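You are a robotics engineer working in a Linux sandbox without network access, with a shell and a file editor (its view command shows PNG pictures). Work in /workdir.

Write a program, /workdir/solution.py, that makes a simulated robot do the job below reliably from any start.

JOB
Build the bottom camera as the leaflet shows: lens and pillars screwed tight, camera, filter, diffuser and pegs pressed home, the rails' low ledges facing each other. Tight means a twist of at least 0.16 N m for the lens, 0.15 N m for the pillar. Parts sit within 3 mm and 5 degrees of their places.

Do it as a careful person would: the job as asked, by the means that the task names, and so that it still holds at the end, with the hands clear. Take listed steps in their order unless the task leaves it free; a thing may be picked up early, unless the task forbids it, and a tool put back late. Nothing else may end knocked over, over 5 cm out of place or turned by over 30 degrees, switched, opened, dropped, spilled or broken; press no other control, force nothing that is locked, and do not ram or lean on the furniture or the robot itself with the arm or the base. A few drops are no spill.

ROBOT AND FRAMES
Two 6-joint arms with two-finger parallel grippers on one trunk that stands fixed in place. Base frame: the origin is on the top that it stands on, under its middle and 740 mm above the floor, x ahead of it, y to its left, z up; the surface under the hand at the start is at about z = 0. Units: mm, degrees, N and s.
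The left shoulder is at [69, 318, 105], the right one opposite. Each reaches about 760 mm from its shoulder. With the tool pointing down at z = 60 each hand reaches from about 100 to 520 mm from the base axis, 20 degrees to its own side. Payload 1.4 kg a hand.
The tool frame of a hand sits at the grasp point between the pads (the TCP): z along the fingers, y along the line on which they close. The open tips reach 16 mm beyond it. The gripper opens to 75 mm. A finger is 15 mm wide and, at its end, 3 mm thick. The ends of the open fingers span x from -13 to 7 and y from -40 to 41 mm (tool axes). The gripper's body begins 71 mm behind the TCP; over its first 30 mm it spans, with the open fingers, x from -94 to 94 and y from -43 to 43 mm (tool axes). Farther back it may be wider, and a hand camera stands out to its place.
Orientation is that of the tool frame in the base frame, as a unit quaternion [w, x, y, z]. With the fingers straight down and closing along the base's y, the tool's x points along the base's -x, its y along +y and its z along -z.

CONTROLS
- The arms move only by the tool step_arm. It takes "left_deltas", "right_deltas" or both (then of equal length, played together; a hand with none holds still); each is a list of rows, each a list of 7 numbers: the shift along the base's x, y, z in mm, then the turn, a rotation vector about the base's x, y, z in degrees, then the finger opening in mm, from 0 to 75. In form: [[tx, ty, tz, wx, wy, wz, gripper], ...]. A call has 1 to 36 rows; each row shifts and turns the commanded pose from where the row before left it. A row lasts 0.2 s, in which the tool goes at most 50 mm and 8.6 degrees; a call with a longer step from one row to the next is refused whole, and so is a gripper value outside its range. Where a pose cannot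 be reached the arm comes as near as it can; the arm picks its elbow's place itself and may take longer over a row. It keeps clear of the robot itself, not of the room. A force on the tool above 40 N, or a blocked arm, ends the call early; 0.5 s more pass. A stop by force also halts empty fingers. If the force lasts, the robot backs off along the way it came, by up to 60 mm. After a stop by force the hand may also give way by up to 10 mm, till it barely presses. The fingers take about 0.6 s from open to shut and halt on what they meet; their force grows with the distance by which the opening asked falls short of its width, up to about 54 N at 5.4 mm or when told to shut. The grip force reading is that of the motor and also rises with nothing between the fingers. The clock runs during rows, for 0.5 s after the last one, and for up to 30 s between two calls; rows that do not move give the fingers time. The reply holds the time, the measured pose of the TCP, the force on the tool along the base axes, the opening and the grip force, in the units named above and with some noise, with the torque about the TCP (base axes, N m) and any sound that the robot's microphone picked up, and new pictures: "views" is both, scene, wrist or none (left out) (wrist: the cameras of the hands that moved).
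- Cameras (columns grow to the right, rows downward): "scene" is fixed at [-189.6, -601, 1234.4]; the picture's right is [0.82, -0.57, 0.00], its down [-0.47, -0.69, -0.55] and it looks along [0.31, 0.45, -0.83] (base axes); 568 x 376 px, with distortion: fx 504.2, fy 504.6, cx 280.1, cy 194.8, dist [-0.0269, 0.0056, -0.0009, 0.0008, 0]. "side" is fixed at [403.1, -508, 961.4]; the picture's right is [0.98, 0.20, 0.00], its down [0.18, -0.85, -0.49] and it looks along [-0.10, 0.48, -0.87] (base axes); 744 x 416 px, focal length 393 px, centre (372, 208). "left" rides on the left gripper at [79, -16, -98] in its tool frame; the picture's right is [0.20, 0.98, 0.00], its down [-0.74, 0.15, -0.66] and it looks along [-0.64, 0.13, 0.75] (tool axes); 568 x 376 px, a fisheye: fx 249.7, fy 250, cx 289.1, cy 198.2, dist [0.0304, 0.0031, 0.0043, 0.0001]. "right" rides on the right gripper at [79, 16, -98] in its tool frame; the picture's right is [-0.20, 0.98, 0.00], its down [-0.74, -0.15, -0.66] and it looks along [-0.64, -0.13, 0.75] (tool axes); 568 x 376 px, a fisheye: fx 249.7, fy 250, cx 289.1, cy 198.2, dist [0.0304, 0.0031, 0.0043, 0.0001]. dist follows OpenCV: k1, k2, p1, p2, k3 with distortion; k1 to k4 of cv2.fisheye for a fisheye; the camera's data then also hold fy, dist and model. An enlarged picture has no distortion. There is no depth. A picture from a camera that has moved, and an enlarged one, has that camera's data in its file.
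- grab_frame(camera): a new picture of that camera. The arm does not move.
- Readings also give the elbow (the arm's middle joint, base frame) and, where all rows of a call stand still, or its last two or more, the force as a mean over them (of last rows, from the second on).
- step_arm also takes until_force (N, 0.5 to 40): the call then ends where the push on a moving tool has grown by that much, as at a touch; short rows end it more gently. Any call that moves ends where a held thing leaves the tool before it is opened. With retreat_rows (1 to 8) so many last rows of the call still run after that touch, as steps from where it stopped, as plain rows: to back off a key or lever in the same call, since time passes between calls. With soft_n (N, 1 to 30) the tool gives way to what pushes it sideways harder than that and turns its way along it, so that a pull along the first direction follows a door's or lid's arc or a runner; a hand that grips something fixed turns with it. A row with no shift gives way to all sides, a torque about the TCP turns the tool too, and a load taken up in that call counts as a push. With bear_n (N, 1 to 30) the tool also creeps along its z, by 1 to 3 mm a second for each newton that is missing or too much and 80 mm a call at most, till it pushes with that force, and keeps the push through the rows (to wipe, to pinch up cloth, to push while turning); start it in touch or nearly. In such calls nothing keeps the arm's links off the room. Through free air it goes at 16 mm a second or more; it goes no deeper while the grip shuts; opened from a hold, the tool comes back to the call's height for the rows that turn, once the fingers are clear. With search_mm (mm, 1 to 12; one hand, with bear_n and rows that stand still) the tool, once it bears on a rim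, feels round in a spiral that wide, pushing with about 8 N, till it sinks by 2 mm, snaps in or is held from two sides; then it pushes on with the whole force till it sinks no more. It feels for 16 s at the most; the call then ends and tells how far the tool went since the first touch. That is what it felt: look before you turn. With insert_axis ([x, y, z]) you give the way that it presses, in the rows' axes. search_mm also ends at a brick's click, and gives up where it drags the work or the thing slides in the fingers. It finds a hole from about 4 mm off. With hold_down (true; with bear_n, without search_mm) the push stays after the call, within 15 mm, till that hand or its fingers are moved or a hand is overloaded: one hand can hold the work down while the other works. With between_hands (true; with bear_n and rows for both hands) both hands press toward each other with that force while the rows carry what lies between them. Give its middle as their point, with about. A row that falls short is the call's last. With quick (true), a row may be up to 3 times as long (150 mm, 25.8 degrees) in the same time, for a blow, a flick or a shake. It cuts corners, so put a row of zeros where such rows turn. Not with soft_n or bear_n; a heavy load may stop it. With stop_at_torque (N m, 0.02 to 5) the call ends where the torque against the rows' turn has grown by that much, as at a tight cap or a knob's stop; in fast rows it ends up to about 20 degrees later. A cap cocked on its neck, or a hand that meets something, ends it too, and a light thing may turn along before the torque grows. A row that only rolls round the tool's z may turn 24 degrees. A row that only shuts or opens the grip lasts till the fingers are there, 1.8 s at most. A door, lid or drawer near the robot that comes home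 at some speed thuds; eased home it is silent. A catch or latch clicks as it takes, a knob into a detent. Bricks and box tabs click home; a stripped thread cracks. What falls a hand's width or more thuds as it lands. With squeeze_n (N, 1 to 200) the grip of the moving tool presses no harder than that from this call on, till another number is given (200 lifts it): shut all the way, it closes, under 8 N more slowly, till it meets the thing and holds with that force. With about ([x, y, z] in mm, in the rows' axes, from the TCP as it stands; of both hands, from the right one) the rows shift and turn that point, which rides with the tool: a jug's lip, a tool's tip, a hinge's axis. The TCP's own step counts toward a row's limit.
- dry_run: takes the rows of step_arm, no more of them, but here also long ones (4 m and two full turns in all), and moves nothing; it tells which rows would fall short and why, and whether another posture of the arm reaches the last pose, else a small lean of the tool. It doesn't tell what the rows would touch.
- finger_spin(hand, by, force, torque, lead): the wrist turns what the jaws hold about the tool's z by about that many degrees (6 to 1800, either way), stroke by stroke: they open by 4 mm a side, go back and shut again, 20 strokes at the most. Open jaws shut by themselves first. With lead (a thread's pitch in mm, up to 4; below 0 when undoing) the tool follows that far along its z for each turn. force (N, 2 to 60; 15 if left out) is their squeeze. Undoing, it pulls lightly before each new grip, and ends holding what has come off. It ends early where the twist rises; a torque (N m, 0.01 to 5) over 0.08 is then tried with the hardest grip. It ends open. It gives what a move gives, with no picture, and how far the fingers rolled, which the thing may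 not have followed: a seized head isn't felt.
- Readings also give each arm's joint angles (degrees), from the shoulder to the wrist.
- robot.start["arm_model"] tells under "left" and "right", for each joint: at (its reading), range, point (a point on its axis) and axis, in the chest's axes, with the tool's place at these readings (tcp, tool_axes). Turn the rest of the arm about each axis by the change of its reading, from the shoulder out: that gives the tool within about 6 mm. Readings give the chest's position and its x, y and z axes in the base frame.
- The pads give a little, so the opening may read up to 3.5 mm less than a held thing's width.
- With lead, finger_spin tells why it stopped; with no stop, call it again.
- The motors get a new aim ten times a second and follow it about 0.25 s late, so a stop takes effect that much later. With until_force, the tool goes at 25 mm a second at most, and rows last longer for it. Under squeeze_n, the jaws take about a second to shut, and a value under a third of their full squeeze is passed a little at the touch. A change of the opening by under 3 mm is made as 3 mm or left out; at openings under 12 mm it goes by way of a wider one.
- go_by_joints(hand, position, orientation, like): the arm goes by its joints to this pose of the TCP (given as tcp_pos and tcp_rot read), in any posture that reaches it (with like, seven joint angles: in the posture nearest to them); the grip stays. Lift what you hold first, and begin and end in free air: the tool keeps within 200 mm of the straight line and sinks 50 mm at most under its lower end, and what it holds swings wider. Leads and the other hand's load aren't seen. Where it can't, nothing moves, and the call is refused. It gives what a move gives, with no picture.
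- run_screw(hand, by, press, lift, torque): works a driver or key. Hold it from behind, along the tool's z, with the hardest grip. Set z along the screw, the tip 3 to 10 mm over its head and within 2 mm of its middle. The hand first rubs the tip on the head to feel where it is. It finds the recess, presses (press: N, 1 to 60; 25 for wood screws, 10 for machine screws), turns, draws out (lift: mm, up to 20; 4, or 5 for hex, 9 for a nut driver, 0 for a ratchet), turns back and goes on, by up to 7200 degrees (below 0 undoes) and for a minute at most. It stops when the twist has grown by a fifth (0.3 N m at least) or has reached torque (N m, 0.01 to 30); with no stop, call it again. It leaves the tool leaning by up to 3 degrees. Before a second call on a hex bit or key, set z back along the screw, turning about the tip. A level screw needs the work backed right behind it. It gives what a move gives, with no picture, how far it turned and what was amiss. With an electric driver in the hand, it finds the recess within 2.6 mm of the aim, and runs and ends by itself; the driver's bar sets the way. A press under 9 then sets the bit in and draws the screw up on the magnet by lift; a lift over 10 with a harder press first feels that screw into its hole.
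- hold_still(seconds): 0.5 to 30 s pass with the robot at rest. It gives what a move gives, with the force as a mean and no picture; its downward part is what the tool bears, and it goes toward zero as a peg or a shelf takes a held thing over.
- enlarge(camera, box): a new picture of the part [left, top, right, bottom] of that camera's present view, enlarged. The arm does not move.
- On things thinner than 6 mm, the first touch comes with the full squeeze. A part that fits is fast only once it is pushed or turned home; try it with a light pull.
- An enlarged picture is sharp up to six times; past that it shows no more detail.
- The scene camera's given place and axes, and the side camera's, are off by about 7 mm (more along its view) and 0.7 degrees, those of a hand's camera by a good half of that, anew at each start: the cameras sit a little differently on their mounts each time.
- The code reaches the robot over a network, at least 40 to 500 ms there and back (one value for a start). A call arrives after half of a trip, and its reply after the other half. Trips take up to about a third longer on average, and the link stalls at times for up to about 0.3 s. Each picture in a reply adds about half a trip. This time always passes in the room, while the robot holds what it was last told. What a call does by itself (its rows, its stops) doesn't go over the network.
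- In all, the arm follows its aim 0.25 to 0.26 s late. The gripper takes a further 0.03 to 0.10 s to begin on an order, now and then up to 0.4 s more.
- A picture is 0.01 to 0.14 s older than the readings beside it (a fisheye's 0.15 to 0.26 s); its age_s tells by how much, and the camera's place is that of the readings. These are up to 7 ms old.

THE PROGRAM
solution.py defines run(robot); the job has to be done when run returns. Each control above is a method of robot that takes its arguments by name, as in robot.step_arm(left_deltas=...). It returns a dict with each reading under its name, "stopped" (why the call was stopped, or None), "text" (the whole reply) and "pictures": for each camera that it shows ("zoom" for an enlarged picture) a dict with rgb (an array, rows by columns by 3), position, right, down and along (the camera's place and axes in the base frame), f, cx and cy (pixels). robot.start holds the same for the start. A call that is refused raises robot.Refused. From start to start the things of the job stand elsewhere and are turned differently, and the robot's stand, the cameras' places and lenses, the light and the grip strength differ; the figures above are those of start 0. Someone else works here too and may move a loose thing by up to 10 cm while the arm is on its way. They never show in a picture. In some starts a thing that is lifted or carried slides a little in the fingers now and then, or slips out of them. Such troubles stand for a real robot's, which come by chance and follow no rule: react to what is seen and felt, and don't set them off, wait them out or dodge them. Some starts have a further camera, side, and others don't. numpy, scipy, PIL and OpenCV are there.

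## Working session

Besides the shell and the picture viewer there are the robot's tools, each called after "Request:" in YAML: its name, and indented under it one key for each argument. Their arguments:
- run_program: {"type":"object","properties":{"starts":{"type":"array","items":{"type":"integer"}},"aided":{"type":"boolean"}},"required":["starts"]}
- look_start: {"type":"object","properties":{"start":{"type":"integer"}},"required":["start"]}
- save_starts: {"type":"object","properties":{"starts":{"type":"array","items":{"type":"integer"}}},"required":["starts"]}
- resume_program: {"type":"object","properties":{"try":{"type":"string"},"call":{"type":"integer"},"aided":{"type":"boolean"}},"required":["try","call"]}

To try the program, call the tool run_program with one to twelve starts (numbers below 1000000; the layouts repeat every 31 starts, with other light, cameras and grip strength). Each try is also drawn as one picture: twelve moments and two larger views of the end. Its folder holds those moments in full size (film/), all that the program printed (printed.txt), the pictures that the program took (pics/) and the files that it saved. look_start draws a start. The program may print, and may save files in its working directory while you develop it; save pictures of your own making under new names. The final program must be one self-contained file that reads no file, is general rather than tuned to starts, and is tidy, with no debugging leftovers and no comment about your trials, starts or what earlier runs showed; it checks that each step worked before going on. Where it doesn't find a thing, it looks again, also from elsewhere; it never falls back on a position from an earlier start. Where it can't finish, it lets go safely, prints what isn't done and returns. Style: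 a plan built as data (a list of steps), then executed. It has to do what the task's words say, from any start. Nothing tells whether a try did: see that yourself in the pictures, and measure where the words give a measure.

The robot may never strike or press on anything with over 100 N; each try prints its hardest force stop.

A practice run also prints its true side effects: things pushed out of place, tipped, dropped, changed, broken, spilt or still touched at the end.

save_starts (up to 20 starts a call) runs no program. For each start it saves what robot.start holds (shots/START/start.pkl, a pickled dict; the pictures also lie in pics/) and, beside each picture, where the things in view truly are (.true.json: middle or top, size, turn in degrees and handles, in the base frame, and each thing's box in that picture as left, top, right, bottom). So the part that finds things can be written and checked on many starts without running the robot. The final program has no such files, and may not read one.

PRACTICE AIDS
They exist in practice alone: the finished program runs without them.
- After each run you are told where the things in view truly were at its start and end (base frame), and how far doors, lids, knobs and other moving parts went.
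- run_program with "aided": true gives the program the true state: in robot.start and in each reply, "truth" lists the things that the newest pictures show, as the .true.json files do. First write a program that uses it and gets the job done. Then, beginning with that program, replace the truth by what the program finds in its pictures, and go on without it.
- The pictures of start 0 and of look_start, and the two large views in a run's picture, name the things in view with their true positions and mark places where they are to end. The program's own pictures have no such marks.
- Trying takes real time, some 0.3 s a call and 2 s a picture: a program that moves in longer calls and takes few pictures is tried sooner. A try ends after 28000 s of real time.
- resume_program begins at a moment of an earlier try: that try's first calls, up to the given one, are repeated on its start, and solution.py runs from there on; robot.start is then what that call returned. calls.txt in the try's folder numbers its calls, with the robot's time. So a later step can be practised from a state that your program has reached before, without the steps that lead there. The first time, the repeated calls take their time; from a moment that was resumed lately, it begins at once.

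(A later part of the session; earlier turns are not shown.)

View /workdir/pics/m1.png

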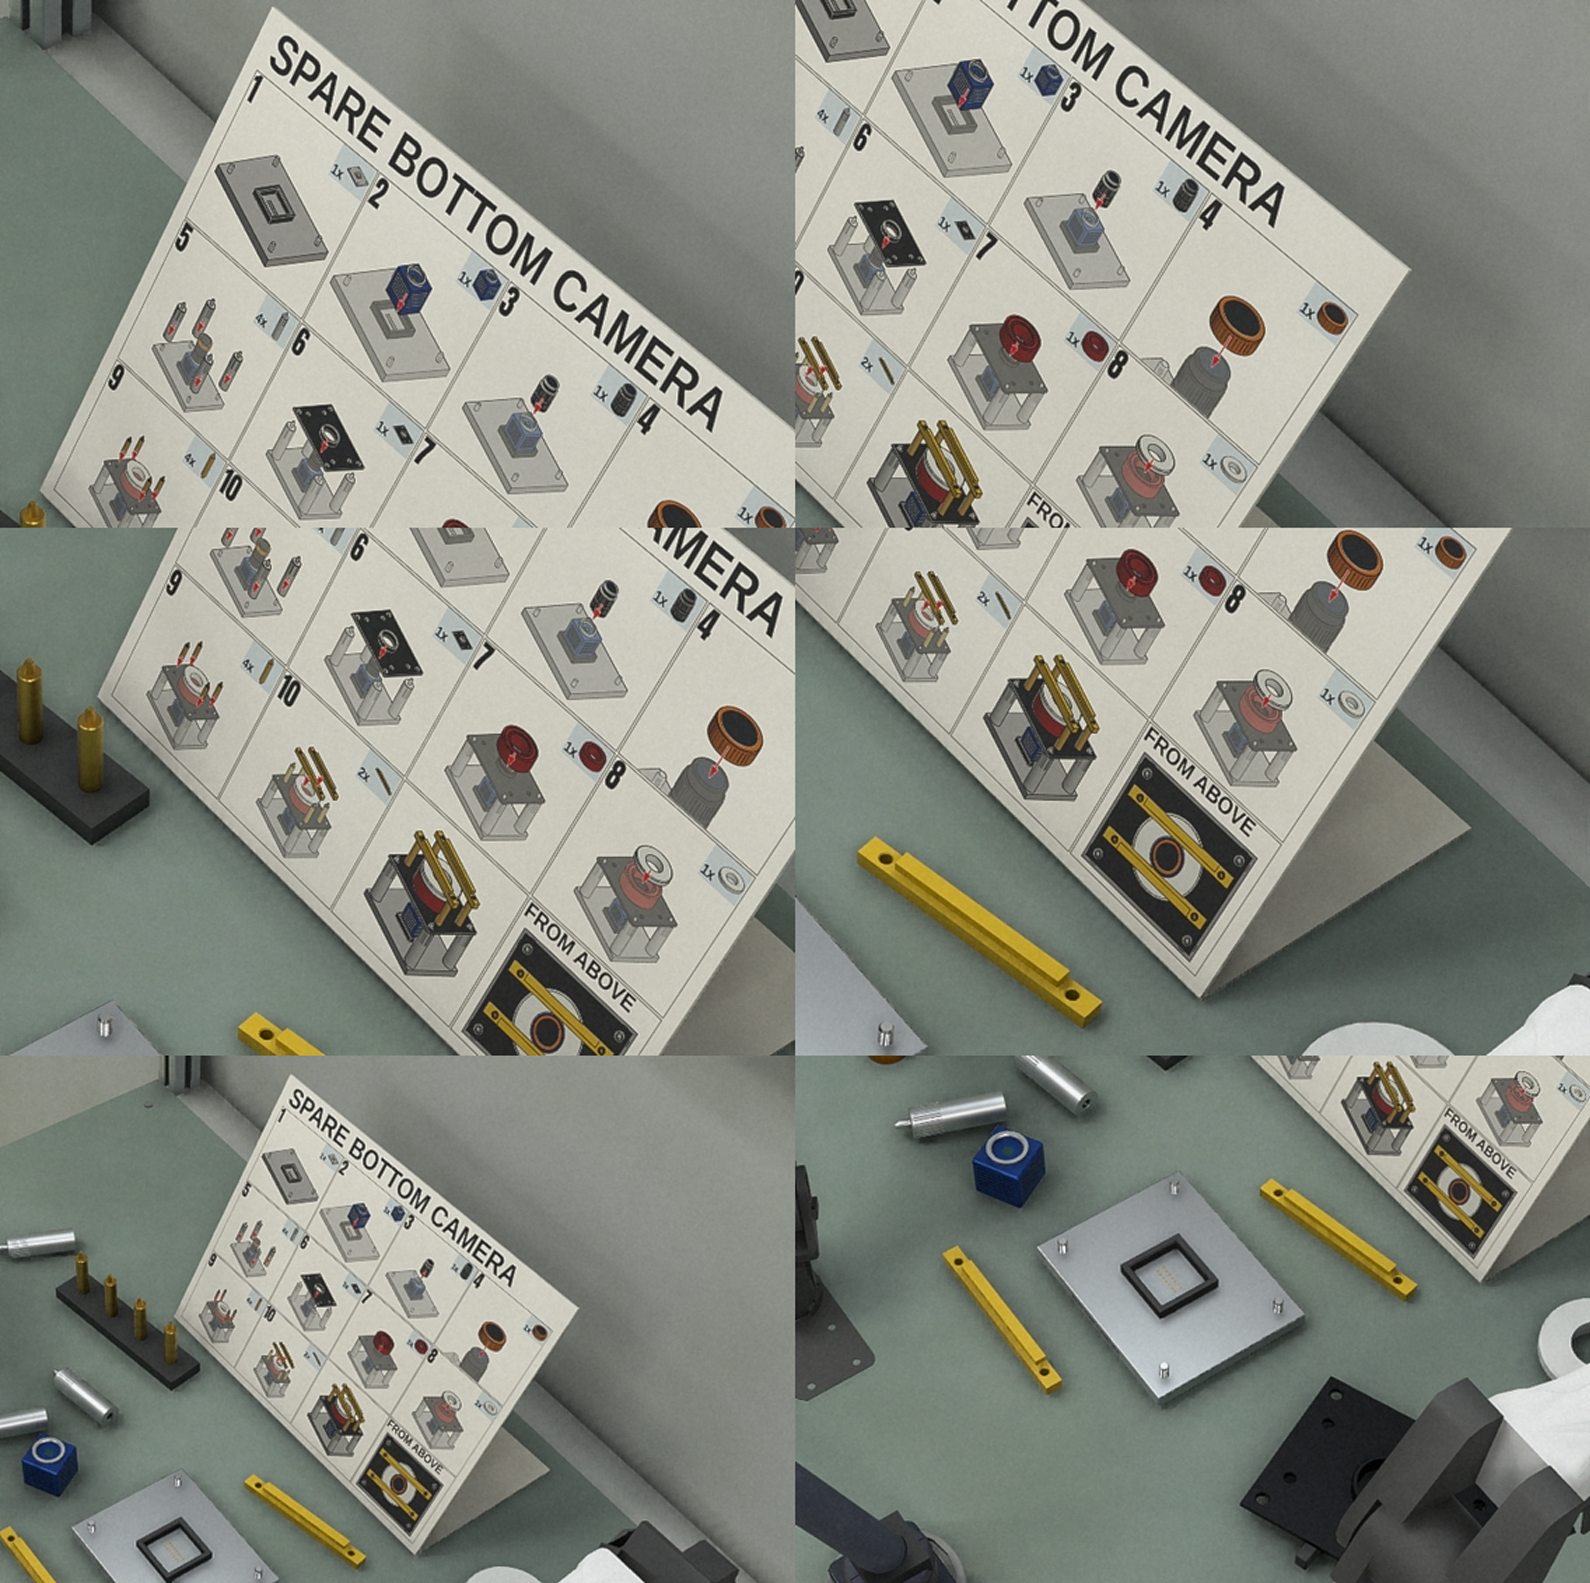

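```bash
cd /workdir; cat > lay.py <<'EOF'
import json,glob,numpy as np,cv2,pickle
def things(s):
    out={}
    for f in glob.glob(f'shots/{s}/pics/*.true.json'):
        for t in json.load(open(f))['things']:
            out[(t['name'],tuple(t['centre']))]=t
    return list(out.values())
if __name__=='__main__':
    tiles=[]
    col={'camera base':(180,180,180),'carrier plate':(0,0,0),'ring light':(0,0,255),'board rail':(0,200,220),'camera':(255,0,0),'lens':(60,60,60),'lens filter':(0,120,255),'pillar':(150,100,150),'diffuser ring':(200,200,100),'brass peg':(0,150,150)}
    for s in range(16):
        im=np.full((330,560,3),255,np.uint8); k=0.4
        P=lambda x,y:(int(300-y*k),int(290-x*k))
        for sy in (300,-300):
            cv2.circle(im,P(60,sy),int(520*k),(220,255,220),1); cv2.circle(im,P(60,sy),15,(0,200,0),2)
        T=things(s)
        for t in T:
            x,y,z=t['centre'];a=np.radians(t['yaw']);L,W,H=t['size']
            if t['tilt']>45: L=H
            u=np.array([np.cos(a),np.sin(a)]);v=np.array([-u[1],u[0]])
            pts=np.array([P(*(np.array([x,y])+i*L/2*u+j*W/2*v)) for i,j in((1,1),(1,-1),(-1,-1),(-1,1))])
            cv2.polylines(im,[pts],True,col.get(t['name'],(255,0,255)),2)
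            cv2.line(im,P(x,y),P(*(np.array([x,y])+L/2*u)),(255,0,255),1)
        cv2.putText(im,f'{s} n={len(T)}',(5,20),0,0.6,(0,0,0),1)
        cv2.rectangle(im,(0,0),(559,329),(0,0,0),1)
        tiles.append(im)
        print(s,[(t['name'],t['centre'],t['yaw'],t['size']) for t in T if t['name'] in('camera base','carrier plate')], set((t['name'],tuple(t['size']),t['tilt']) for t in T)-set((t['name'],tuple(t['size']),t['tilt']) for t in things(0)))
    cv2.imwrite('pics/lay.png',np.vstack([np.hstack(tiles[r*4:r*4+4]) for r in range(4)]))
EOF
python3 lay.py; python3 -c "
import pickle
for i in range(16):
    d=pickle.load(open(f'shots/{i}/start.pkl','rb'))
    p=d['pictures']
    print(i,p['scene']['f'],p['side']['position'],p['side']['along'],p['side']['f'],p['side']['rgb'].shape)
"
```

```text
0 [('camera base', [321.0, 129.0, 13.0], -90.0, [176.0, 140.0, 26.0]), ('carrier plate', [341.0, -121.0, 22.0], -67.0, [168.0, 132.0, 16.0])] set()
1 [('camera base', [191.0, 133.0, 13.0], -100.0, [176.0, 140.0, 26.0]), ('carrier plate', [159.0, -113.0, 20.0], 72.0, [168.0, 132.0, 16.0])] {('carrier plate', (168.0, 132.0, 16.0), 8)}
2 [('camera base', [323.0, 250.0, 13.0], -90.0, [176.0, 140.0, 26.0]), ('carrier plate', [186.0, -26.0, 19.0], -151.0, [168.0, 132.0, 16.0])] {('carrier plate', (168.0, 132.0, 16.0), 7)}
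3 [('camera base', [214.0, 118.0, 13.0], -156.0, [176.0, 140.0, 26.0]), ('carrier plate', [387.0, -130.0, 21.0], 11.0, [168.0, 132.0, 16.0])] {('carrier plate', (168.0, 132.0, 16.0), 8)}
4 [('camera base', [364.0, -287.0, 13.0], 80.0, [176.0, 140.0, 26.0]), ('carrier plate', [359.0, -493.0, 22.0], -174.0, [168.0, 132.0, 16.0])] set()
5 [('camera base', [329.0, -98.0, 13.0], 94.0, [176.0, 140.0, 26.0]), ('carrier plate', [377.0, -301.0, 19.0], -8.0, [168.0, 132.0, 16.0])] {('carrier plate', (168.0, 132.0, 16.0), 8)}
6 [('camera base', [371.0, -281.0, 13.0], 74.0, [176.0, 140.0, 26.0]), ('carrier plate', [210.0, -515.0, 21.0], 159.0, [168.0, 132.0, 16.0])] {('carrier plate', (168.0, 132.0, 16.0), 7)}
7 [('camera base', [336.0, 86.0, 13.0], -177.0, [176.0, 140.0, 26.0]), ('carrier plate', [291.0, -90.0, 22.0], -168.0, [168.0, 132.0, 16.0])] set()
8 [('camera base', [299.0, -149.0, 13.0], -92.0, [176.0, 140.0, 26.0]), ('carrier plate', [247.0, -382.0, 22.0], 57.0, [168.0, 132.0, 16.0])] set()
9 [('camera base', [239.0, -211.0, 13.0], 179.0, [176.0, 140.0, 26.0]), ('carrier plate', [227.0, -416.0, 22.0], -86.0, [168.0, 132.0, 16.0])] set()
10 [('camera base', [323.0, -266.0, 13.0], -87.0, [176.0, 140.0, 26.0]), ('carrier plate', [169.0, -475.0, 16.0], -107.0, [168.0, 132.0, 16.0])] {('carrier plate', (168.0, 132.0, 16.0), 8)}
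11 [('camera base', [400.0, -208.0, 13.0], -130.0, [176.0, 140.0, 26.0]), ('carrier plate', [409.0, -508.0, 15.0], 35.0, [168.0, 132.0, 16.0])] {('carrier plate', (168.0, 132.0, 16.0), 6)}
12 [('camera base', [190.0, -51.0, 13.0], 175.0, [176.0, 140.0, 26.0]), ('carrier plate', [391.0, -282.0, 22.0], 164.0, [168.0, 132.0, 16.0])] set()
13 [('camera base', [258.0, -215.0, 13.0], -63.0, [176.0, 140.0, 26.0]), ('carrier plate', [132.0, -494.0, 17.0], 146.0, [168.0, 132.0, 16.0])] {('carrier plate', (168.0, 132.0, 16.0), 5)}
14 [('camera base', [371.0, -58.0, 13.0], -91.0, [176.0, 140.0, 26.0]), ('carrier plate', [422.0, -344.0, 21.0], -101.0, [168.0, 132.0, 16.0])] {('carrier plate', (168.0, 132.0, 16.0), 3)}
15 [('camera base', [334.0, 174.0, 13.0], -76.0, [176.0, 140.0, 26.0]), ('carrier plate', [410.0, -170.0, 15.0], -165.0, [168.0, 132.0, 16.0])] {('carrier plate', (168.0, 132.0, 16.0), 5)}
0 504.2 [ 403.1 -508.   961.4] [-0.0991  0.4801 -0.8716] 393.2 (416, 744, 3)
1 504.2 [600.7 727.1 903.6] [-0.2434 -0.4774 -0.8443] 399.5 (416, 744, 3)
2 359.2 [664.7 776.4 969.6] [-0.3679 -0.3884 -0.8449] 475.2 (416, 744, 3)
3 504.2 [541.4 761.5 877.4] [-0.2241 -0.5625 -0.7958] 369.5 (416, 744, 3)
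4 504.2 [ -137.3 -1047.    669.3] [ 0.299   0.7198 -0.6265] 483.1 (416, 744, 3)
5 504.2 [ -325.7 -1060.8  1482.6] [ 0.3823  0.5071 -0.7725] 571.5 (416, 744, 3)
6 393.3 [ -66.4 -787.3  930.4] [ 0.393   0.4389 -0.808 ] 361.4 (416, 744, 3)
7 469.3 [-399.2 -980.5 1379.7] [ 0.4174  0.5672 -0.71  ] 571.5 (416, 744, 3)
8 360.8 [ -277.5 -1247.8   460.7] [ 0.5091  0.8033 -0.3089] 571.5 (416, 744, 3)
9 467.1 [529.9 432.2 883.4] [-0.25   -0.5194 -0.8171] 469.4 (416, 744, 3)
10 486.2 [  275.2 -1114.1   698.4] [ 0.0877  0.7574 -0.647 ] 428.5 (416, 744, 3)
11 504.2 [-248.9  382.1  665.6] [ 0.5228 -0.5994 -0.6061] 469.8 (416, 744, 3)
12 504.2 [-537.6 1464.1  493.2] [ 0.5081 -0.8347 -0.2124] 571.5 (416, 744, 3)
13 404.1 [665.7 262.2 961.4] [-0.3104 -0.4793 -0.8209] 396.8 (416, 744, 3)
14 504.2 [  10.2 -324.6 1141.8] [ 0.2624  0.2052 -0.9429] 420.9 (416, 744, 3)
15 429.4 [ -220.9 -1324.   1091.8] [ 0.3209  0.7702 -0.5512] 571.5 (416, 744, 3)
```

View /workdir/pics/lay.png

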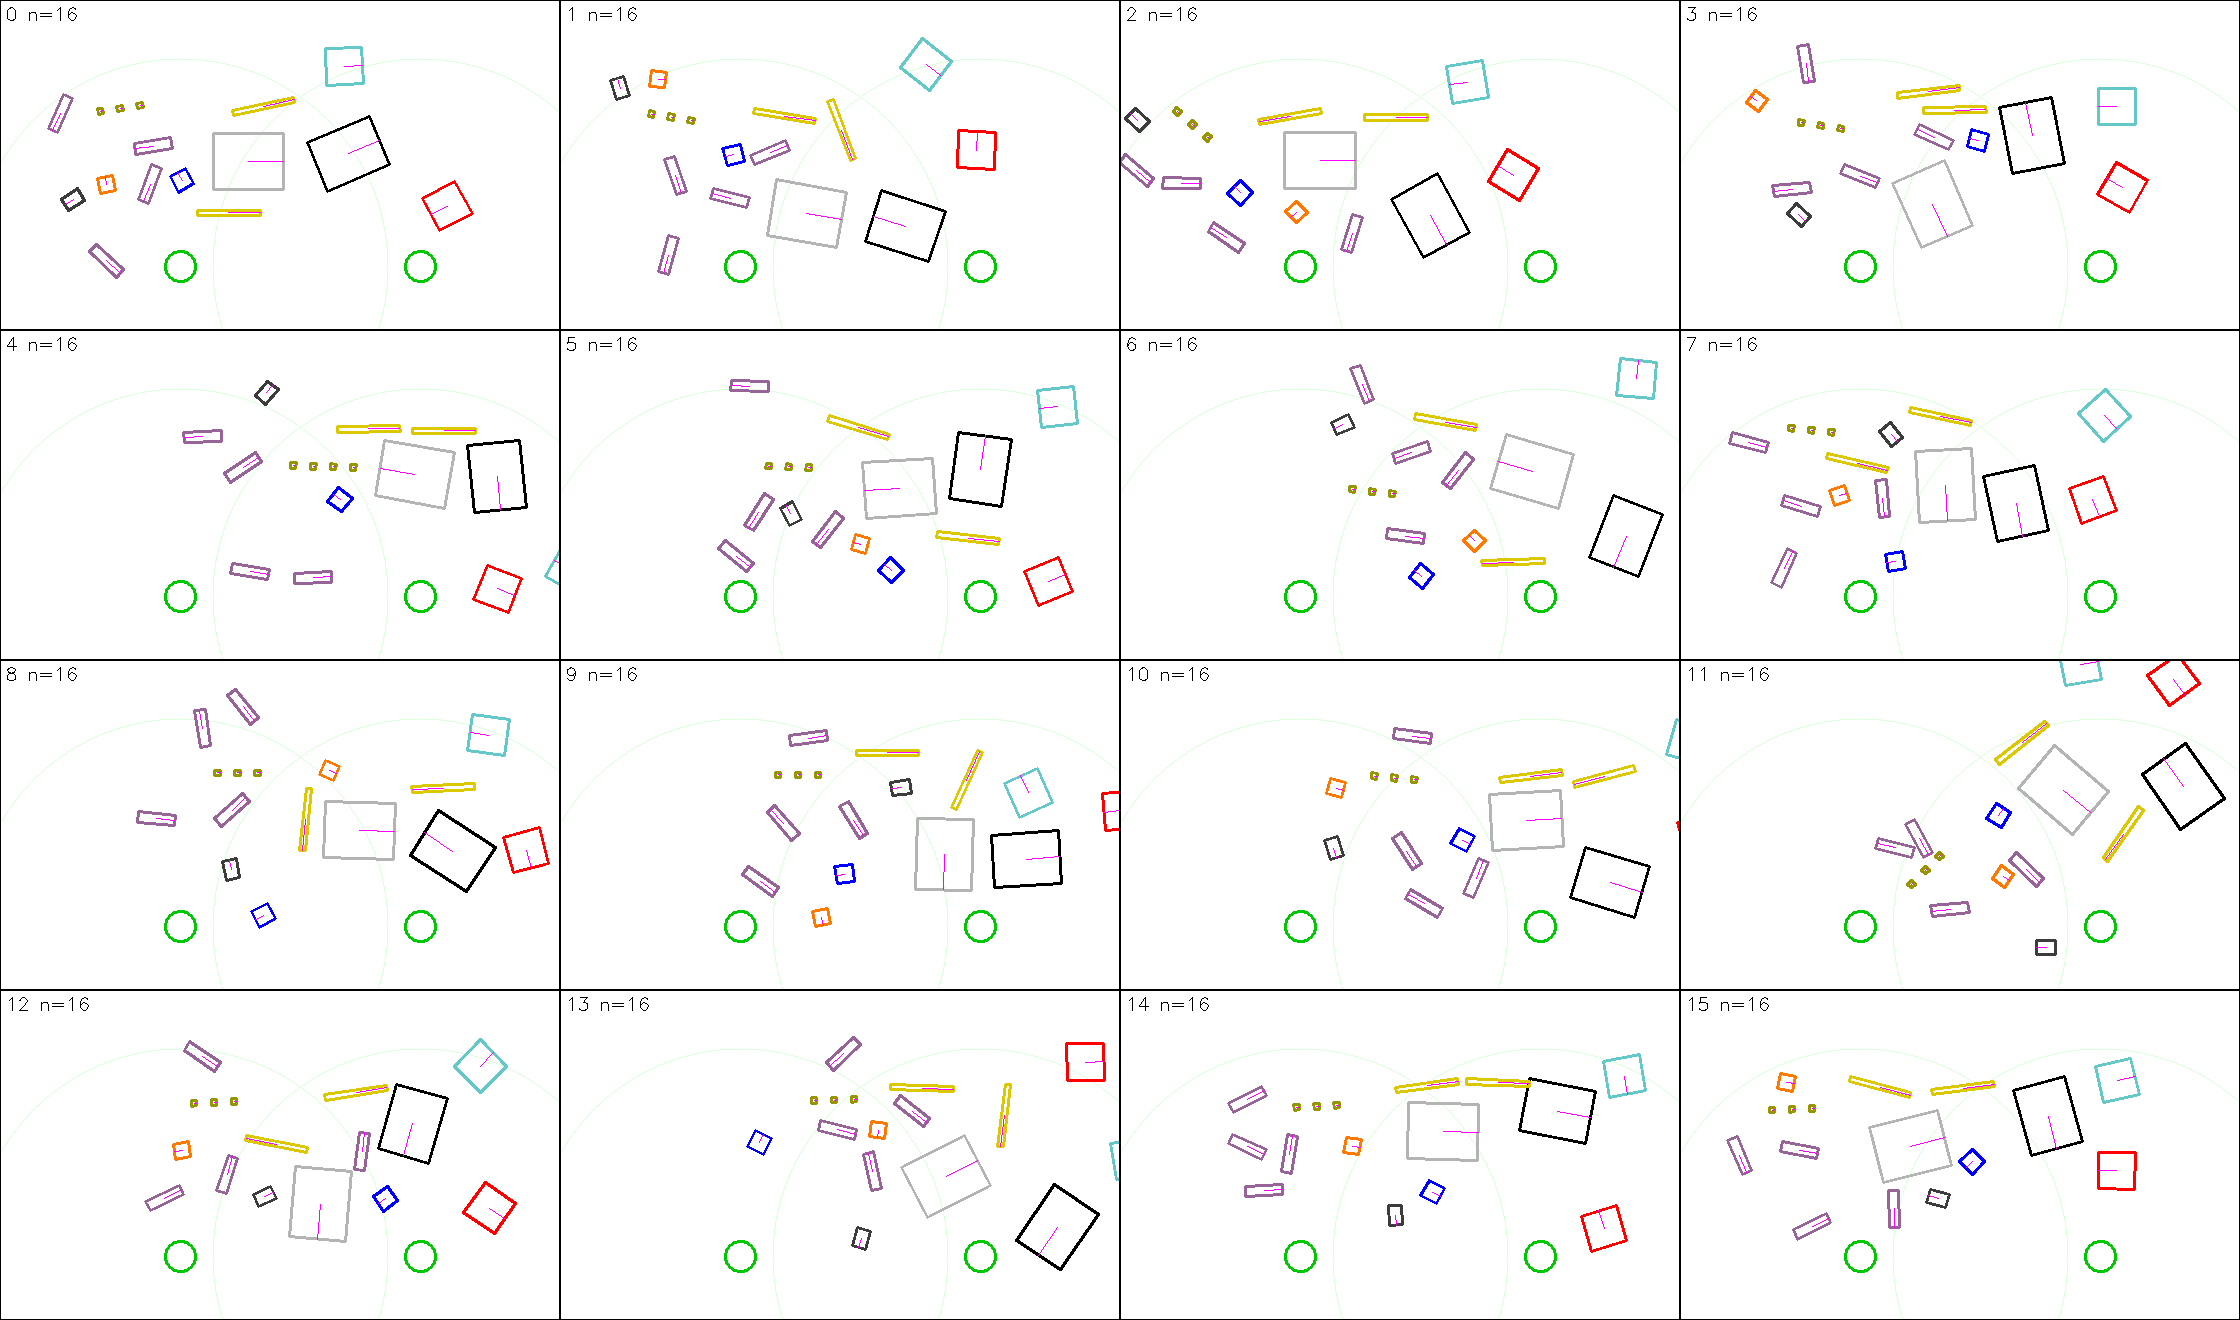

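```bash
cd /workdir; cat > solution.py <<'EOF'
import numpy as np, cv2, time, os
def proj(p, X):
    d = np.array(X,float)-p['position']
    return p['cx']+p['f']*(d@p['right'])/(d@p['along']), p['cy']+p['f']*(d@p['down'])/(d@p['along'])
def run(robot):
    print(os.getcwd(), os.listdir('.'), os.cpu_count())
    T = robot.start['truth']
    for cam in ('scene','side'):
        p = robot.start['pictures'][cam]
        H,W = p['rgb'].shape[:2]
        for X in [t['centre'] for t in T if t['name'] in ('camera base','carrier plate','ring light','camera','lens','lens filter','diffuser ring')]+[[t['centre'] for t in T if t['name']==n][1] for n in ('pillar','brass peg','board rail')]+[robot.start['right_tcp_pos'],robot.start['left_tcp_pos']]:
            u,v = proj(p,X)
            k=6 if X[2]<100 else 3
            u=min(max(u,W/2/k),W-W/2/k); v=min(max(v,H/2/k),H-H/2/k)
            t0=time.time()
            r = robot.enlarge(camera=cam, box=[u-W/2/k,v-H/2/k,u+W/2/k,v+H/2/k])
            print(cam,X,r['text'],time.time()-t0, list(r.keys()))
EOF
```

```text
(no output)
```

Request:
run_program:
  starts: [2,6,9]
  aided: true

```text
start 2: the program ran to its end; ended at 2 s after 24 calls; force stops 0; side effects: none; picture: runs/003_start2/film.png
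truly, at the start (base frame, mm): camera base middle [323.0, 250.0, 13.0], turned -90.0 degrees; carrier plate middle [186.0, -26.0, 19.0], turned -151.0 degrees; ring light middle [287.0, -234.0, 14.0], turned 59.0 degrees; board rail middle [434.0, 325.0, 8.0], turned 100.0 degrees; board rail middle [432.0, 60.0, 8.0], turned -90.0 degrees; camera middle [243.0, 449.0, 23.0], turned 46.0 degrees; lens middle [424.0, 706.0, 17.0], turned 47.0 degrees; lens filter middle [195.0, 309.0, 6.0], turned 134.0 degrees; pillar middle [141.0, 170.0, 13.0], turned 163.0 degrees; pillar middle [299.0, 709.0, 13.0], turned -131.0 degrees; pillar middle [267.0, 596.0, 13.0], turned -91.0 degrees; pillar middle [131.0, 484.0, 13.0], turned 56.0 degrees; diffuser ring middle [520.0, -119.0, 8.0], turned 99.0 degrees; brass peg middle [446.0, 607.0, 40.0], turned -130.0 degrees; brass peg middle [414.0, 569.0, 40.0], turned -130.0 degrees; brass peg middle [382.0, 531.0, 40.0], turned -130.0 degrees
truly, at the end (base frame, mm): camera base middle [323.0, 250.0, 13.0], turned -90.0 degrees; carrier plate middle [186.0, -26.0, 19.0], turned -151.0 degrees; ring light middle [287.0, -234.0, 14.0], turned 59.0 degrees; board rail middle [434.0, 325.0, 8.0], turned 100.0 degrees; board rail middle [432.0, 60.0, 8.0], turned -90.0 degrees; camera middle [243.0, 449.0, 23.0], turned 46.0 degrees; lens middle [424.0, 706.0, 17.0], turned 47.0 degrees; lens filter middle [195.0, 309.0, 6.0], turned 134.0 degrees; pillar middle [141.0, 170.0, 13.0], turned 163.0 degrees; pillar middle [299.0, 709.0, 13.0], turned -131.0 degrees; pillar middle [267.0, 596.0, 13.0], turned -91.0 degrees; pillar middle [131.0, 484.0, 13.0], turned 56.0 degrees; diffuser ring middle [520.0, -119.0, 8.0],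 turned 99.0 degrees; brass peg middle [446.0, 607.0, 40.0], turned -130.0 degrees; brass peg middle [414.0, 569.0, 40.0], turned -130.0 degrees; brass peg middle [382.0, 531.0, 40.0], turned -130.0 degrees
 it has an f, cx and cy of its own 0.5328264236450195 ['stopped', 'text', '2.93 times; it has an f, cx and cy of its own', 'truth', 'pictures']
scene [186.9, 630.2, 108.9] 2.96 times; it has an f, cx and cy of its own 0.421464204788208 ['stopped', 'text', '2.96 times; it has an f, cx and cy of its own', 'truth', 'pictures']
side [323.0, 250.0, 13.0] 6.00 times; it has an f, cx and cy of its own 0.5373237133026123 ['stopped', 'text', '6.00 times; it has an f, cx and cy of its own', 'truth', 'pictures']
side [186.0, -26.0, 19.0] 6.00 times; it has an f, cx and cy of its own 0.5506200790405273 ['stopped', 'text', '6.00 times; it has an f, cx and cy of its own', 'truth', 'pictures']
side [287.0, -234.0, 14.0] 5.99 times; it has an f, cx and cy of its own 0.465069055557251 ['stopped', 'text', '5.99 times; it has an f, cx and cy of its own', 'truth', 'pictures']
side [243.0, 449.0, 23.0] 5.99 times; it has an f, cx and cy of its own 0.44852352142333984 ['stopped', 'text', '5.99 times; it has an f, cx and cy of its own', 'truth', 'pictures']
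side [424.0, 706.0, 17.0] 6.00 times; it has an f, cx and cy of its own 0.4008057117462158 ['stopped', 'text', '6.00 times; it has an f, cx and cy of its own', 'truth', 'pictures']
side [195.0, 309.0, 6.0] 6.00 times; it has an f, cx and cy of its own 0.5124144554138184 ['stopped', 'text', '6.00 times; it has an f, cx and cy of its own', 'truth', 'pictures']
side [520.0, -119.0, 8.0] 6.00 times; it has an f, cx and cy of its own 0.46368861198425293 ['stopped', 'text', '6.00 times; it has an f, cx and cy of its own', 'truth', 'pictures']
side [299.0, 709.0, 13.0] 5.99 times; it has an f, cx and cy of its own 0.4093928337097168 ['stopped', 'text', '5.99 times; it has an f, cx and cy of its own', 'truth', 'pictures']
side [414.0, 569.0, 40.0] 5.99 times; it has an f, cx and cy of its own 0.4222579002380371 ['stopped', 'text', '5.99 times; it has an f, cx and cy of its own', 'truth', 'pictures']
side [432.0, 60.0, 8.0] 5.99 times; it has an f, cx and cy of its own 0.415632963180542 ['stopped', 'text', '5.99 times; it has an f, cx and cy of its own', 'truth', 'pictures']
side [397.4, -295.3, 122.2] 3.00 times; it has an f, cx and cy of its own 1.3759698867797852 ['stopped', 'text', '3.00 times; it has an f, cx and cy of its own', 'truth', 'pictures']
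side [186.9, 630.2, 108.9] 3.00 times; it has an f, cx and cy of its own 0.49506545066833496 ['stopped', 'text', '3.00 times; it has an f, cx and cy of its own', 'truth', 'pictures']

start 6: the program ran to its end; ended at 9 s after 24 calls; force stops 0; side effects: none; picture: runs/003_start6/film.png
truly, at the start (base frame, mm): camera base middle [371.0, -281.0, 13.0], turned 74.0 degrees; carrier plate middle [210.0, -515.0, 21.0], turned 159.0 degrees; ring light middle [233.0, -737.0, 14.0], turned -148.0 degrees; board rail middle [495.0, -64.0, 8.0], turned -100.0 degrees; board rail middle [145.0, -233.0, 8.0], turned 92.0 degrees; camera middle [110.0, -4.0, 23.0], turned 51.0 degrees; lens middle [488.0, 193.0, 17.0], turned 114.0 degrees; lens filter middle [198.0, -136.0, 6.0], turned 45.0 degrees; pillar middle [210.0, 36.0, 13.0], turned -98.0 degrees; pillar middle [589.0, 144.0, 13.0], turned -159.0 degrees; pillar middle [373.0, -95.0, 13.0], turned 142.0 degrees; pillar middle [419.0, 21.0, 13.0], turned 109.0 degrees; diffuser ring middle [603.0, -542.0, 8.0], turned -5.0 degrees; brass peg middle [327.0, 169.0, 40.0], turned -96.0 degrees; brass peg middle [321.0, 119.0, 40.0], turned -96.0 degrees; brass peg middle [316.0, 69.0, 40.0], turned -96.0 degrees
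truly, at the end (base frame, mm): camera base middle [371.0, -281.0, 13.0], turned 74.0 degrees; carrier plate middle [210.0, -515.0, 21.0], turned 159.0 degrees; ring light middle [233.0, -737.0, 14.0], turned -148.0 degrees; board rail middle [495.0, -64.0, 8.0], turned -100.0 degrees; board rail middle [145.0, -233.0, 8.0], turned 92.0 degrees; camera middle [110.0, -4.0, 23.0], turned 51.0 degrees; lens middle [488.0, 193.0, 17.0], turned 114.0 degrees; lens filter middle [198.0, -136.0, 6.0], turned 45.0 degrees; pillar middle [210.0, 36.0, 13.0], turned -98.0 degrees; pillar middle [589.0, 144.0, 13.0], turned -159.0 degrees; pillar middle [373.0, -95.0, 13.0], turned 142.0 degrees; pillar middle [419.0, 21.0, 13.0], turned 109.0 degrees; diffuser ring middle [603.0, -542.0, 8.0], turned -5.0 degrees; brass peg middle [327.0, 169.0, 40.0], turned -96.0 degrees; brass peg middle [321.0, 119.0, 40.0], turned -96.0 degrees; brass peg middle [316.0, 69.0, 40.0], turned -96.0 degrees
t has an f, cx and cy of its own 0.6202683448791504 ['stopped', 'text', '2.99 times; it has an f, cx and cy of its own', 'truth', 'pictures']
scene [397.3, 294.2, 114.2] 2.92 times; it has an f, cx and cy of its own 0.6134822368621826 ['stopped', 'text', '2.92 times; it has an f, cx and cy of its own', 'truth', 'pictures']
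side [371.0, -281.0, 13.0] 6.00 times; it has an f, cx and cy of its own 0.6737065315246582 ['stopped', 'text', '6.00 times; it has an f, cx and cy of its own', 'truth', 'pictures']
side [210.0, -515.0, 21.0] 6.00 times; it has an f, cx and cy of its own 0.5921721458435059 ['stopped', 'text', '6.00 times; it has an f, cx and cy of its own', 'truth', 'pictures']
side [233.0, -737.0, 14.0] 6.00 times; it has an f, cx and cy of its own 0.7649919986724854 ['stopped', 'text', '6.00 times; it has an f, cx and cy of its own', 'truth', 'pictures']
side [110.0, -4.0, 23.0] 5.99 times; it has an f, cx and cy of its own 0.6638438701629639 ['stopped', 'text', '5.99 times; it has an f, cx and cy of its own', 'truth', 'pictures']
side [488.0, 193.0, 17.0] 6.00 times; it has an f, cx and cy of its own 0.6029326915740967 ['stopped', 'text', '6.00 times; it has an f, cx and cy of its own', 'truth', 'pictures']
side [198.0, -136.0, 6.0] 6.00 times; it has an f, cx and cy of its own 0.594602108001709 ['stopped', 'text', '6.00 times; it has an f, cx and cy of its own', 'truth', 'pictures']
side [603.0, -542.0, 8.0] 5.99 times; it has an f, cx and cy of its own 0.5471668243408203 ['stopped', 'text', '5.99 times; it has an f, cx and cy of its own', 'truth', 'pictures']
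side [589.0, 144.0, 13.0] 5.99 times; it has an f, cx and cy of its own 0.5669450759887695 ['stopped', 'text', '5.99 times; it has an f, cx and cy of its own', 'truth', 'pictures']
side [321.0, 119.0, 40.0] 6.00 times; it has an f, cx and cy of its own 0.6046912670135498 ['stopped', 'text', '6.00 times; it has an f, cx and cy of its own', 'truth', 'pictures']
side [145.0, -233.0, 8.0] 5.99 times; it has an f, cx and cy of its own 0.6285989284515381 ['stopped', 'text', '5.99 times; it has an f, cx and cy of its own', 'truth', 'pictures']
side [397.9, -294.0, 122.1] 3.00 times; it has an f, cx and cy of its own 0.781522274017334 ['stopped', 'text', '3.00 times; it has an f, cx and cy of its own', 'truth', 'pictures']
side [397.3, 294.2, 114.2] 3.00 times; it has an f, cx and cy of its own 0.7216558456420898 ['stopped', 'text', '3.00 times; it has an f, cx and cy of its own', 'truth', 'pictures']

start 9: the program ran to its end; ended at 12 s after 24 calls; force stops 0; side effects: none; picture: runs/003_start9/film.png
truly, at the start (base frame, mm): camera base middle [239.0, -211.0, 13.0], turned 179.0 degrees; carrier plate middle [227.0, -416.0, 22.0], turned -86.0 degrees; ring light middle [349.0, -655.0, 14.0], turned 95.0 degrees; board rail middle [493.0, -68.0, 8.0], turned -90.0 degrees; board rail middle [425.0, -267.0, 8.0], turned -25.0 degrees; camera middle [190.0, 38.0, 23.0], turned 97.0 degrees; lens middle [406.0, -103.0, 17.0], turned 97.0 degrees; lens filter middle [81.0, 96.0, 6.0], turned -169.0 degrees; pillar middle [325.0, 16.0, 13.0], turned -148.0 degrees; pillar middle [317.0, 192.0, 13.0], turned 41.0 degrees; pillar middle [172.0, 249.0, 13.0], turned -126.0 degrees; pillar middle [530.0, 129.0, 13.0], turned -83.0 degrees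; diffuser ring middle [393.0, -421.0, 8.0], turned 24.0 degrees; brass peg middle [438.0, 205.0, 40.0], turned -90.0 degrees; brass peg middle [438.0, 155.0, 40.0], turned -90.0 degrees; brass peg middle [438.0, 105.0, 40.0], turned -90.0 degrees
truly, at the end (base frame, mm): camera base middle [239.0, -211.0, 13.0], turned 179.0 degrees; carrier plate middle [227.0, -416.0, 22.0], turned -86.0 degrees; ring light middle [349.0, -655.0, 14.0], turned 95.0 degrees; board rail middle [493.0, -68.0, 8.0], turned -90.0 degrees; board rail middle [425.0, -267.0, 8.0], turned -25.0 degrees; camera middle [190.0, 38.0, 23.0], turned 97.0 degrees; lens middle [406.0, -103.0, 17.0], turned 97.0 degrees; lens filter middle [81.0, 96.0, 6.0], turned -169.0 degrees; pillar middle [325.0, 16.0, 13.0], turned -148.0 degrees; pillar middle [317.0, 192.0, 13.0], turned 41.0 degrees; pillar middle [172.0, 249.0, 13.0], turned -126.0 degrees; pillar middle [530.0, 129.0, 13.0], turned -83.0 degrees; diffuser ring middle [393.0, -421.0, 8.0], turned 24.0 degrees; brass peg middle [438.0, 205.0, 40.0], turned -90.0 degrees; brass peg middle [438.0, 155.0, 40.0], turned -90.0 degrees; brass peg middle [438.0, 105.0, 40.0], turned -90.0 degrees
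t has an f, cx and cy of its own 0.7303857803344727 ['stopped', 'text', '2.99 times; it has an f, cx and cy of its own', 'truth', 'pictures']
scene [396.9, 294.4, 114.5] 2.95 times; it has an f, cx and cy of its own 0.7522361278533936 ['stopped', 'text', '2.95 times; it has an f, cx and cy of its own', 'truth', 'pictures']
side [239.0, -211.0, 13.0] 6.00 times; it has an f, cx and cy of its own 0.7287096977233887 ['stopped', 'text', '6.00 times; it has an f, cx and cy of its own', 'truth', 'pictures']
side [227.0, -416.0, 22.0] 6.00 times; it has an f, cx and cy of its own 0.6198234558105469 ['stopped', 'text', '6.00 times; it has an f, cx and cy of its own', 'truth', 'pictures']
side [349.0, -655.0, 14.0] 6.00 times; it has an f, cx and cy of its own 0.6437036991119385 ['stopped', 'text', '6.00 times; it has an f, cx and cy of its own', 'truth', 'pictures']
side [190.0, 38.0, 23.0] 6.00 times; it has an f, cx and cy of its own 0.6189486980438232 ['stopped', 'text', '6.00 times; it has an f, cx and cy of its own', 'truth', 'pictures']
side [406.0, -103.0, 17.0] 5.99 times; it has an f, cx and cy of its own 0.5838298797607422 ['stopped', 'text', '5.99 times; it has an f, cx and cy of its own', 'truth', 'pictures']
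side [81.0, 96.0, 6.0] 5.99 times; it has an f, cx and cy of its own 0.6940908432006836 ['stopped', 'text', '5.99 times; it has an f, cx and cy of its own', 'truth', 'pictures']
side [393.0, -421.0, 8.0] 5.99 times; it has an f, cx and cy of its own 0.6275997161865234 ['stopped', 'text', '5.99 times; it has an f, cx and cy of its own', 'truth', 'pictures']
side [317.0, 192.0, 13.0] 5.99 times; it has an f, cx and cy of its own 0.6124777793884277 ['stopped', 'text', '5.99 times; it has an f, cx and cy of its own', 'truth', 'pictures']
side [438.0, 155.0, 40.0] 6.00 times; it has an f, cx and cy of its own 0.6037883758544922 ['stopped', 'text', '6.00 times; it has an f, cx and cy of its own', 'truth', 'pictures']
side [425.0, -267.0, 8.0] 6.00 times; it has an f, cx and cy of its own 0.7112946510314941 ['stopped', 'text', '6.00 times; it has an f, cx and cy of its own', 'truth', 'pictures']
side [397.8, -294.7, 121.9] 3.00 times; it has an f, cx and cy of its own 0.7510945796966553 ['stopped', 'text', '3.00 times; it has an f, cx and cy of its own', 'truth', 'pictures']
side [396.9, 294.4, 114.5] 3.00 times; it has an f, cx and cy of its own 0.6105585098266602 ['stopped', 'text', '3.00 times; it has an f, cx and cy of its own', 'truth', 'pictures']
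```

```bash
cd /workdir; ls runs; cat runs/*start2/printed.txt; cat > mont.py <<'EOF'
import cv2,numpy as np,sys,glob
def mont(files,out,cols=3,w=568,h=376,label=True):
    ims=[]
    for f in files:
        im=cv2.imread(f) if isinstance(f,str) else f
        s=min(w/im.shape[1],h/im.shape[0])
        im=cv2.resize(im,None,fx=s,fy=s,interpolation=cv2.INTER_AREA if s<1 else cv2.INTER_CUBIC)
        c=np.zeros((h,w,3),np.uint8); c[:im.shape[0],:im.shape[1]]=im[:h,:w]
        if label and isinstance(f,str): cv2.putText(c,f.split('/')[-1][:-4],(4,14),0,0.5,(0,255,255),1)
        ims.append(c)
    while len(ims)%cols: ims.append(np.zeros((h,w,3),np.uint8))
    cv2.imwrite(out,np.vstack([np.hstack(ims[r:r+cols]) for r in range(0,len(ims),cols)]))
if __name__=='__main__':
    cols,w,h=map(int,sys.argv[1].split(','))
    mont(sys.argv[2:],'pics/m.png',cols,w,h)
EOF
python3 mont.py 3,568,376 runs/*start2/pics/00[1-9]_zoom.png runs/*start2/pics/01[0-2]_zoom.png
```

```text
002_start0
003_start2
003_start6
003_start9
/workdir/runs/003_start2 ['.link', 'solution.py', 'printed.txt', 'pics'] 2
scene [323.0, 250.0, 13.0] 5.99 times; it has an f, cx and cy of its own 0.8940620422363281 ['stopped', 'text', '5.99 times; it has an f, cx and cy of its own', 'truth', 'pictures']
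scene [186.0, -26.0, 19.0] 5.96 times; it has an f, cx and cy of its own 0.42952728271484375 ['stopped', 'text', '5.96 times; it has an f, cx and cy of its own', 'truth', 'pictures']
scene [287.0, -234.0, 14.0] 5.89 times; it has an f, cx and cy of its own 0.423769474029541 ['stopped', 'text', '5.89 times; it has an f, cx and cy of its own', 'truth', 'pictures']
scene [243.0, 449.0, 23.0] 5.98 times; it has an f, cx and cy of its own 0.45018577575683594 ['stopped', 'text', '5.98 times; it has an f, cx and cy of its own', 'truth', 'pictures']
scene [424.0, 706.0, 17.0] 5.97 times; it has an f, cx and cy of its own 0.391979455947876 ['stopped', 'text', '5.97 times; it has an f, cx and cy of its own', 'truth', 'pictures']
scene [195.0, 309.0, 6.0] 5.99 times; it has an f, cx and cy of its own 0.40015459060668945 ['stopped', 'text', '5.99 times; it has an f, cx and cy of its own', 'truth', 'pictures']
scene [520.0, -119.0, 8.0] 5.93 times; it has an f, cx and cy of its own 0.367598295211792 ['stopped', 'text', '5.93 times; it has an f, cx and cy of its own', 'truth', 'pictures']
scene [299.0, 709.0, 13.0] 5.95 times; it has an f, cx and cy of its own 0.47928762435913086 ['stopped', 'text', '5.95 times; it has an f, cx and cy of its own', 'truth', 'pictures']
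scene [414.0, 569.0, 40.0] 5.98 times; it has an f, cx and cy of its own 0.9538557529449463 ['stopped', 'text', '5.98 times; it has an f, cx and cy of its own', 'truth', 'pictures']
scene [432.0, 60.0, 8.0] 5.98 times; it has an f, cx and cy of its own 1.199737310409546 ['stopped', 'text', '5.98 times; it has an f, cx and cy of its own', 'truth', 'pictures']
scene [397.4, -295.3, 122.2] 2.93 times; it has an f, cx and cy of its own 0.5328264236450195 ['stopped', 'text', '2.93 times; it has an f, cx and cy of its own', 'truth', 'pictures']
scene [186.9, 630.2, 108.9] 2.96 times; it has an f, cx and cy of its own 0.421464204788208 ['stopped', 'text', '2.96 times; it has an f, cx and cy of its own', 'truth', 'pictures']
side [323.0, 250.0, 13.0] 6.00 times; it has an f, cx and cy of its own 0.5373237133026123 ['stopped', 'text', '6.00 times; it has an f, cx and cy of its own', 'truth', 'pictures']
side [186.0, -26.0, 19.0] 6.00 times; it has an f, cx and cy of its own 0.5506200790405273 ['stopped', 'text', '6.00 times; it has an f, cx and cy of its own', 'truth', 'pictures']
side [287.0, -234.0, 14.0] 5.99 times; it has an f, cx and cy of its own 0.465069055557251 ['stopped', 'text', '5.99 times; it has an f, cx and cy of its own', 'truth', 'pictures']
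side [243.0, 449.0, 23.0] 5.99 times; it has an f, cx and cy of its own 0.44852352142333984 ['stopped', 'text', '5.99 times; it has an f, cx and cy of its own', 'truth', 'pictures']
side [424.0, 706.0, 17.0] 6.00 times; it has an f, cx and cy of its own 0.4008057117462158 ['stopped', 'text', '6.00 times; it has an f, cx and cy of its own', 'truth', 'pictures']
side [195.0, 309.0, 6.0] 6.00 times; it has an f, cx and cy of its own 0.5124144554138184 ['stopped', 'text', '6.00 times; it has an f, cx and cy of its own', 'truth', 'pictures']
side [520.0, -119.0, 8.0] 6.00 times; it has an f, cx and cy of its own 0.46368861198425293 ['stopped', 'text', '6.00 times; it has an f, cx and cy of its own', 'truth', 'pictures']
side [299.0, 709.0, 13.0] 5.99 times; it has an f, cx and cy of its own 0.4093928337097168 ['stopped', 'text', '5.99 times; it has an f, cx and cy of its own', 'truth', 'pictures']
side [414.0, 569.0, 40.0] 5.99 times; it has an f, cx and cy of its own 0.4222579002380371 ['stopped', 'text', '5.99 times; it has an f, cx and cy of its own', 'truth', 'pictures']
side [432.0, 60.0, 8.0] 5.99 times; it has an f, cx and cy of its own 0.415632963180542 ['stopped', 'text', '5.99 times; it has an f, cx and cy of its own', 'truth', 'pictures']
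side [397.4, -295.3, 122.2] 3.00 times; it has an f, cx and cy of its own 1.3759698867797852 ['stopped', 'text', '3.00 times; it has an f, cx and cy of its own', 'truth', 'pictures']
side [186.9, 630.2, 108.9] 3.00 times; it has an f, cx and cy of its own 0.49506545066833496 ['stopped', 'text', '3.00 times; it has an f, cx and cy of its own', 'truth', 'pictures']
```

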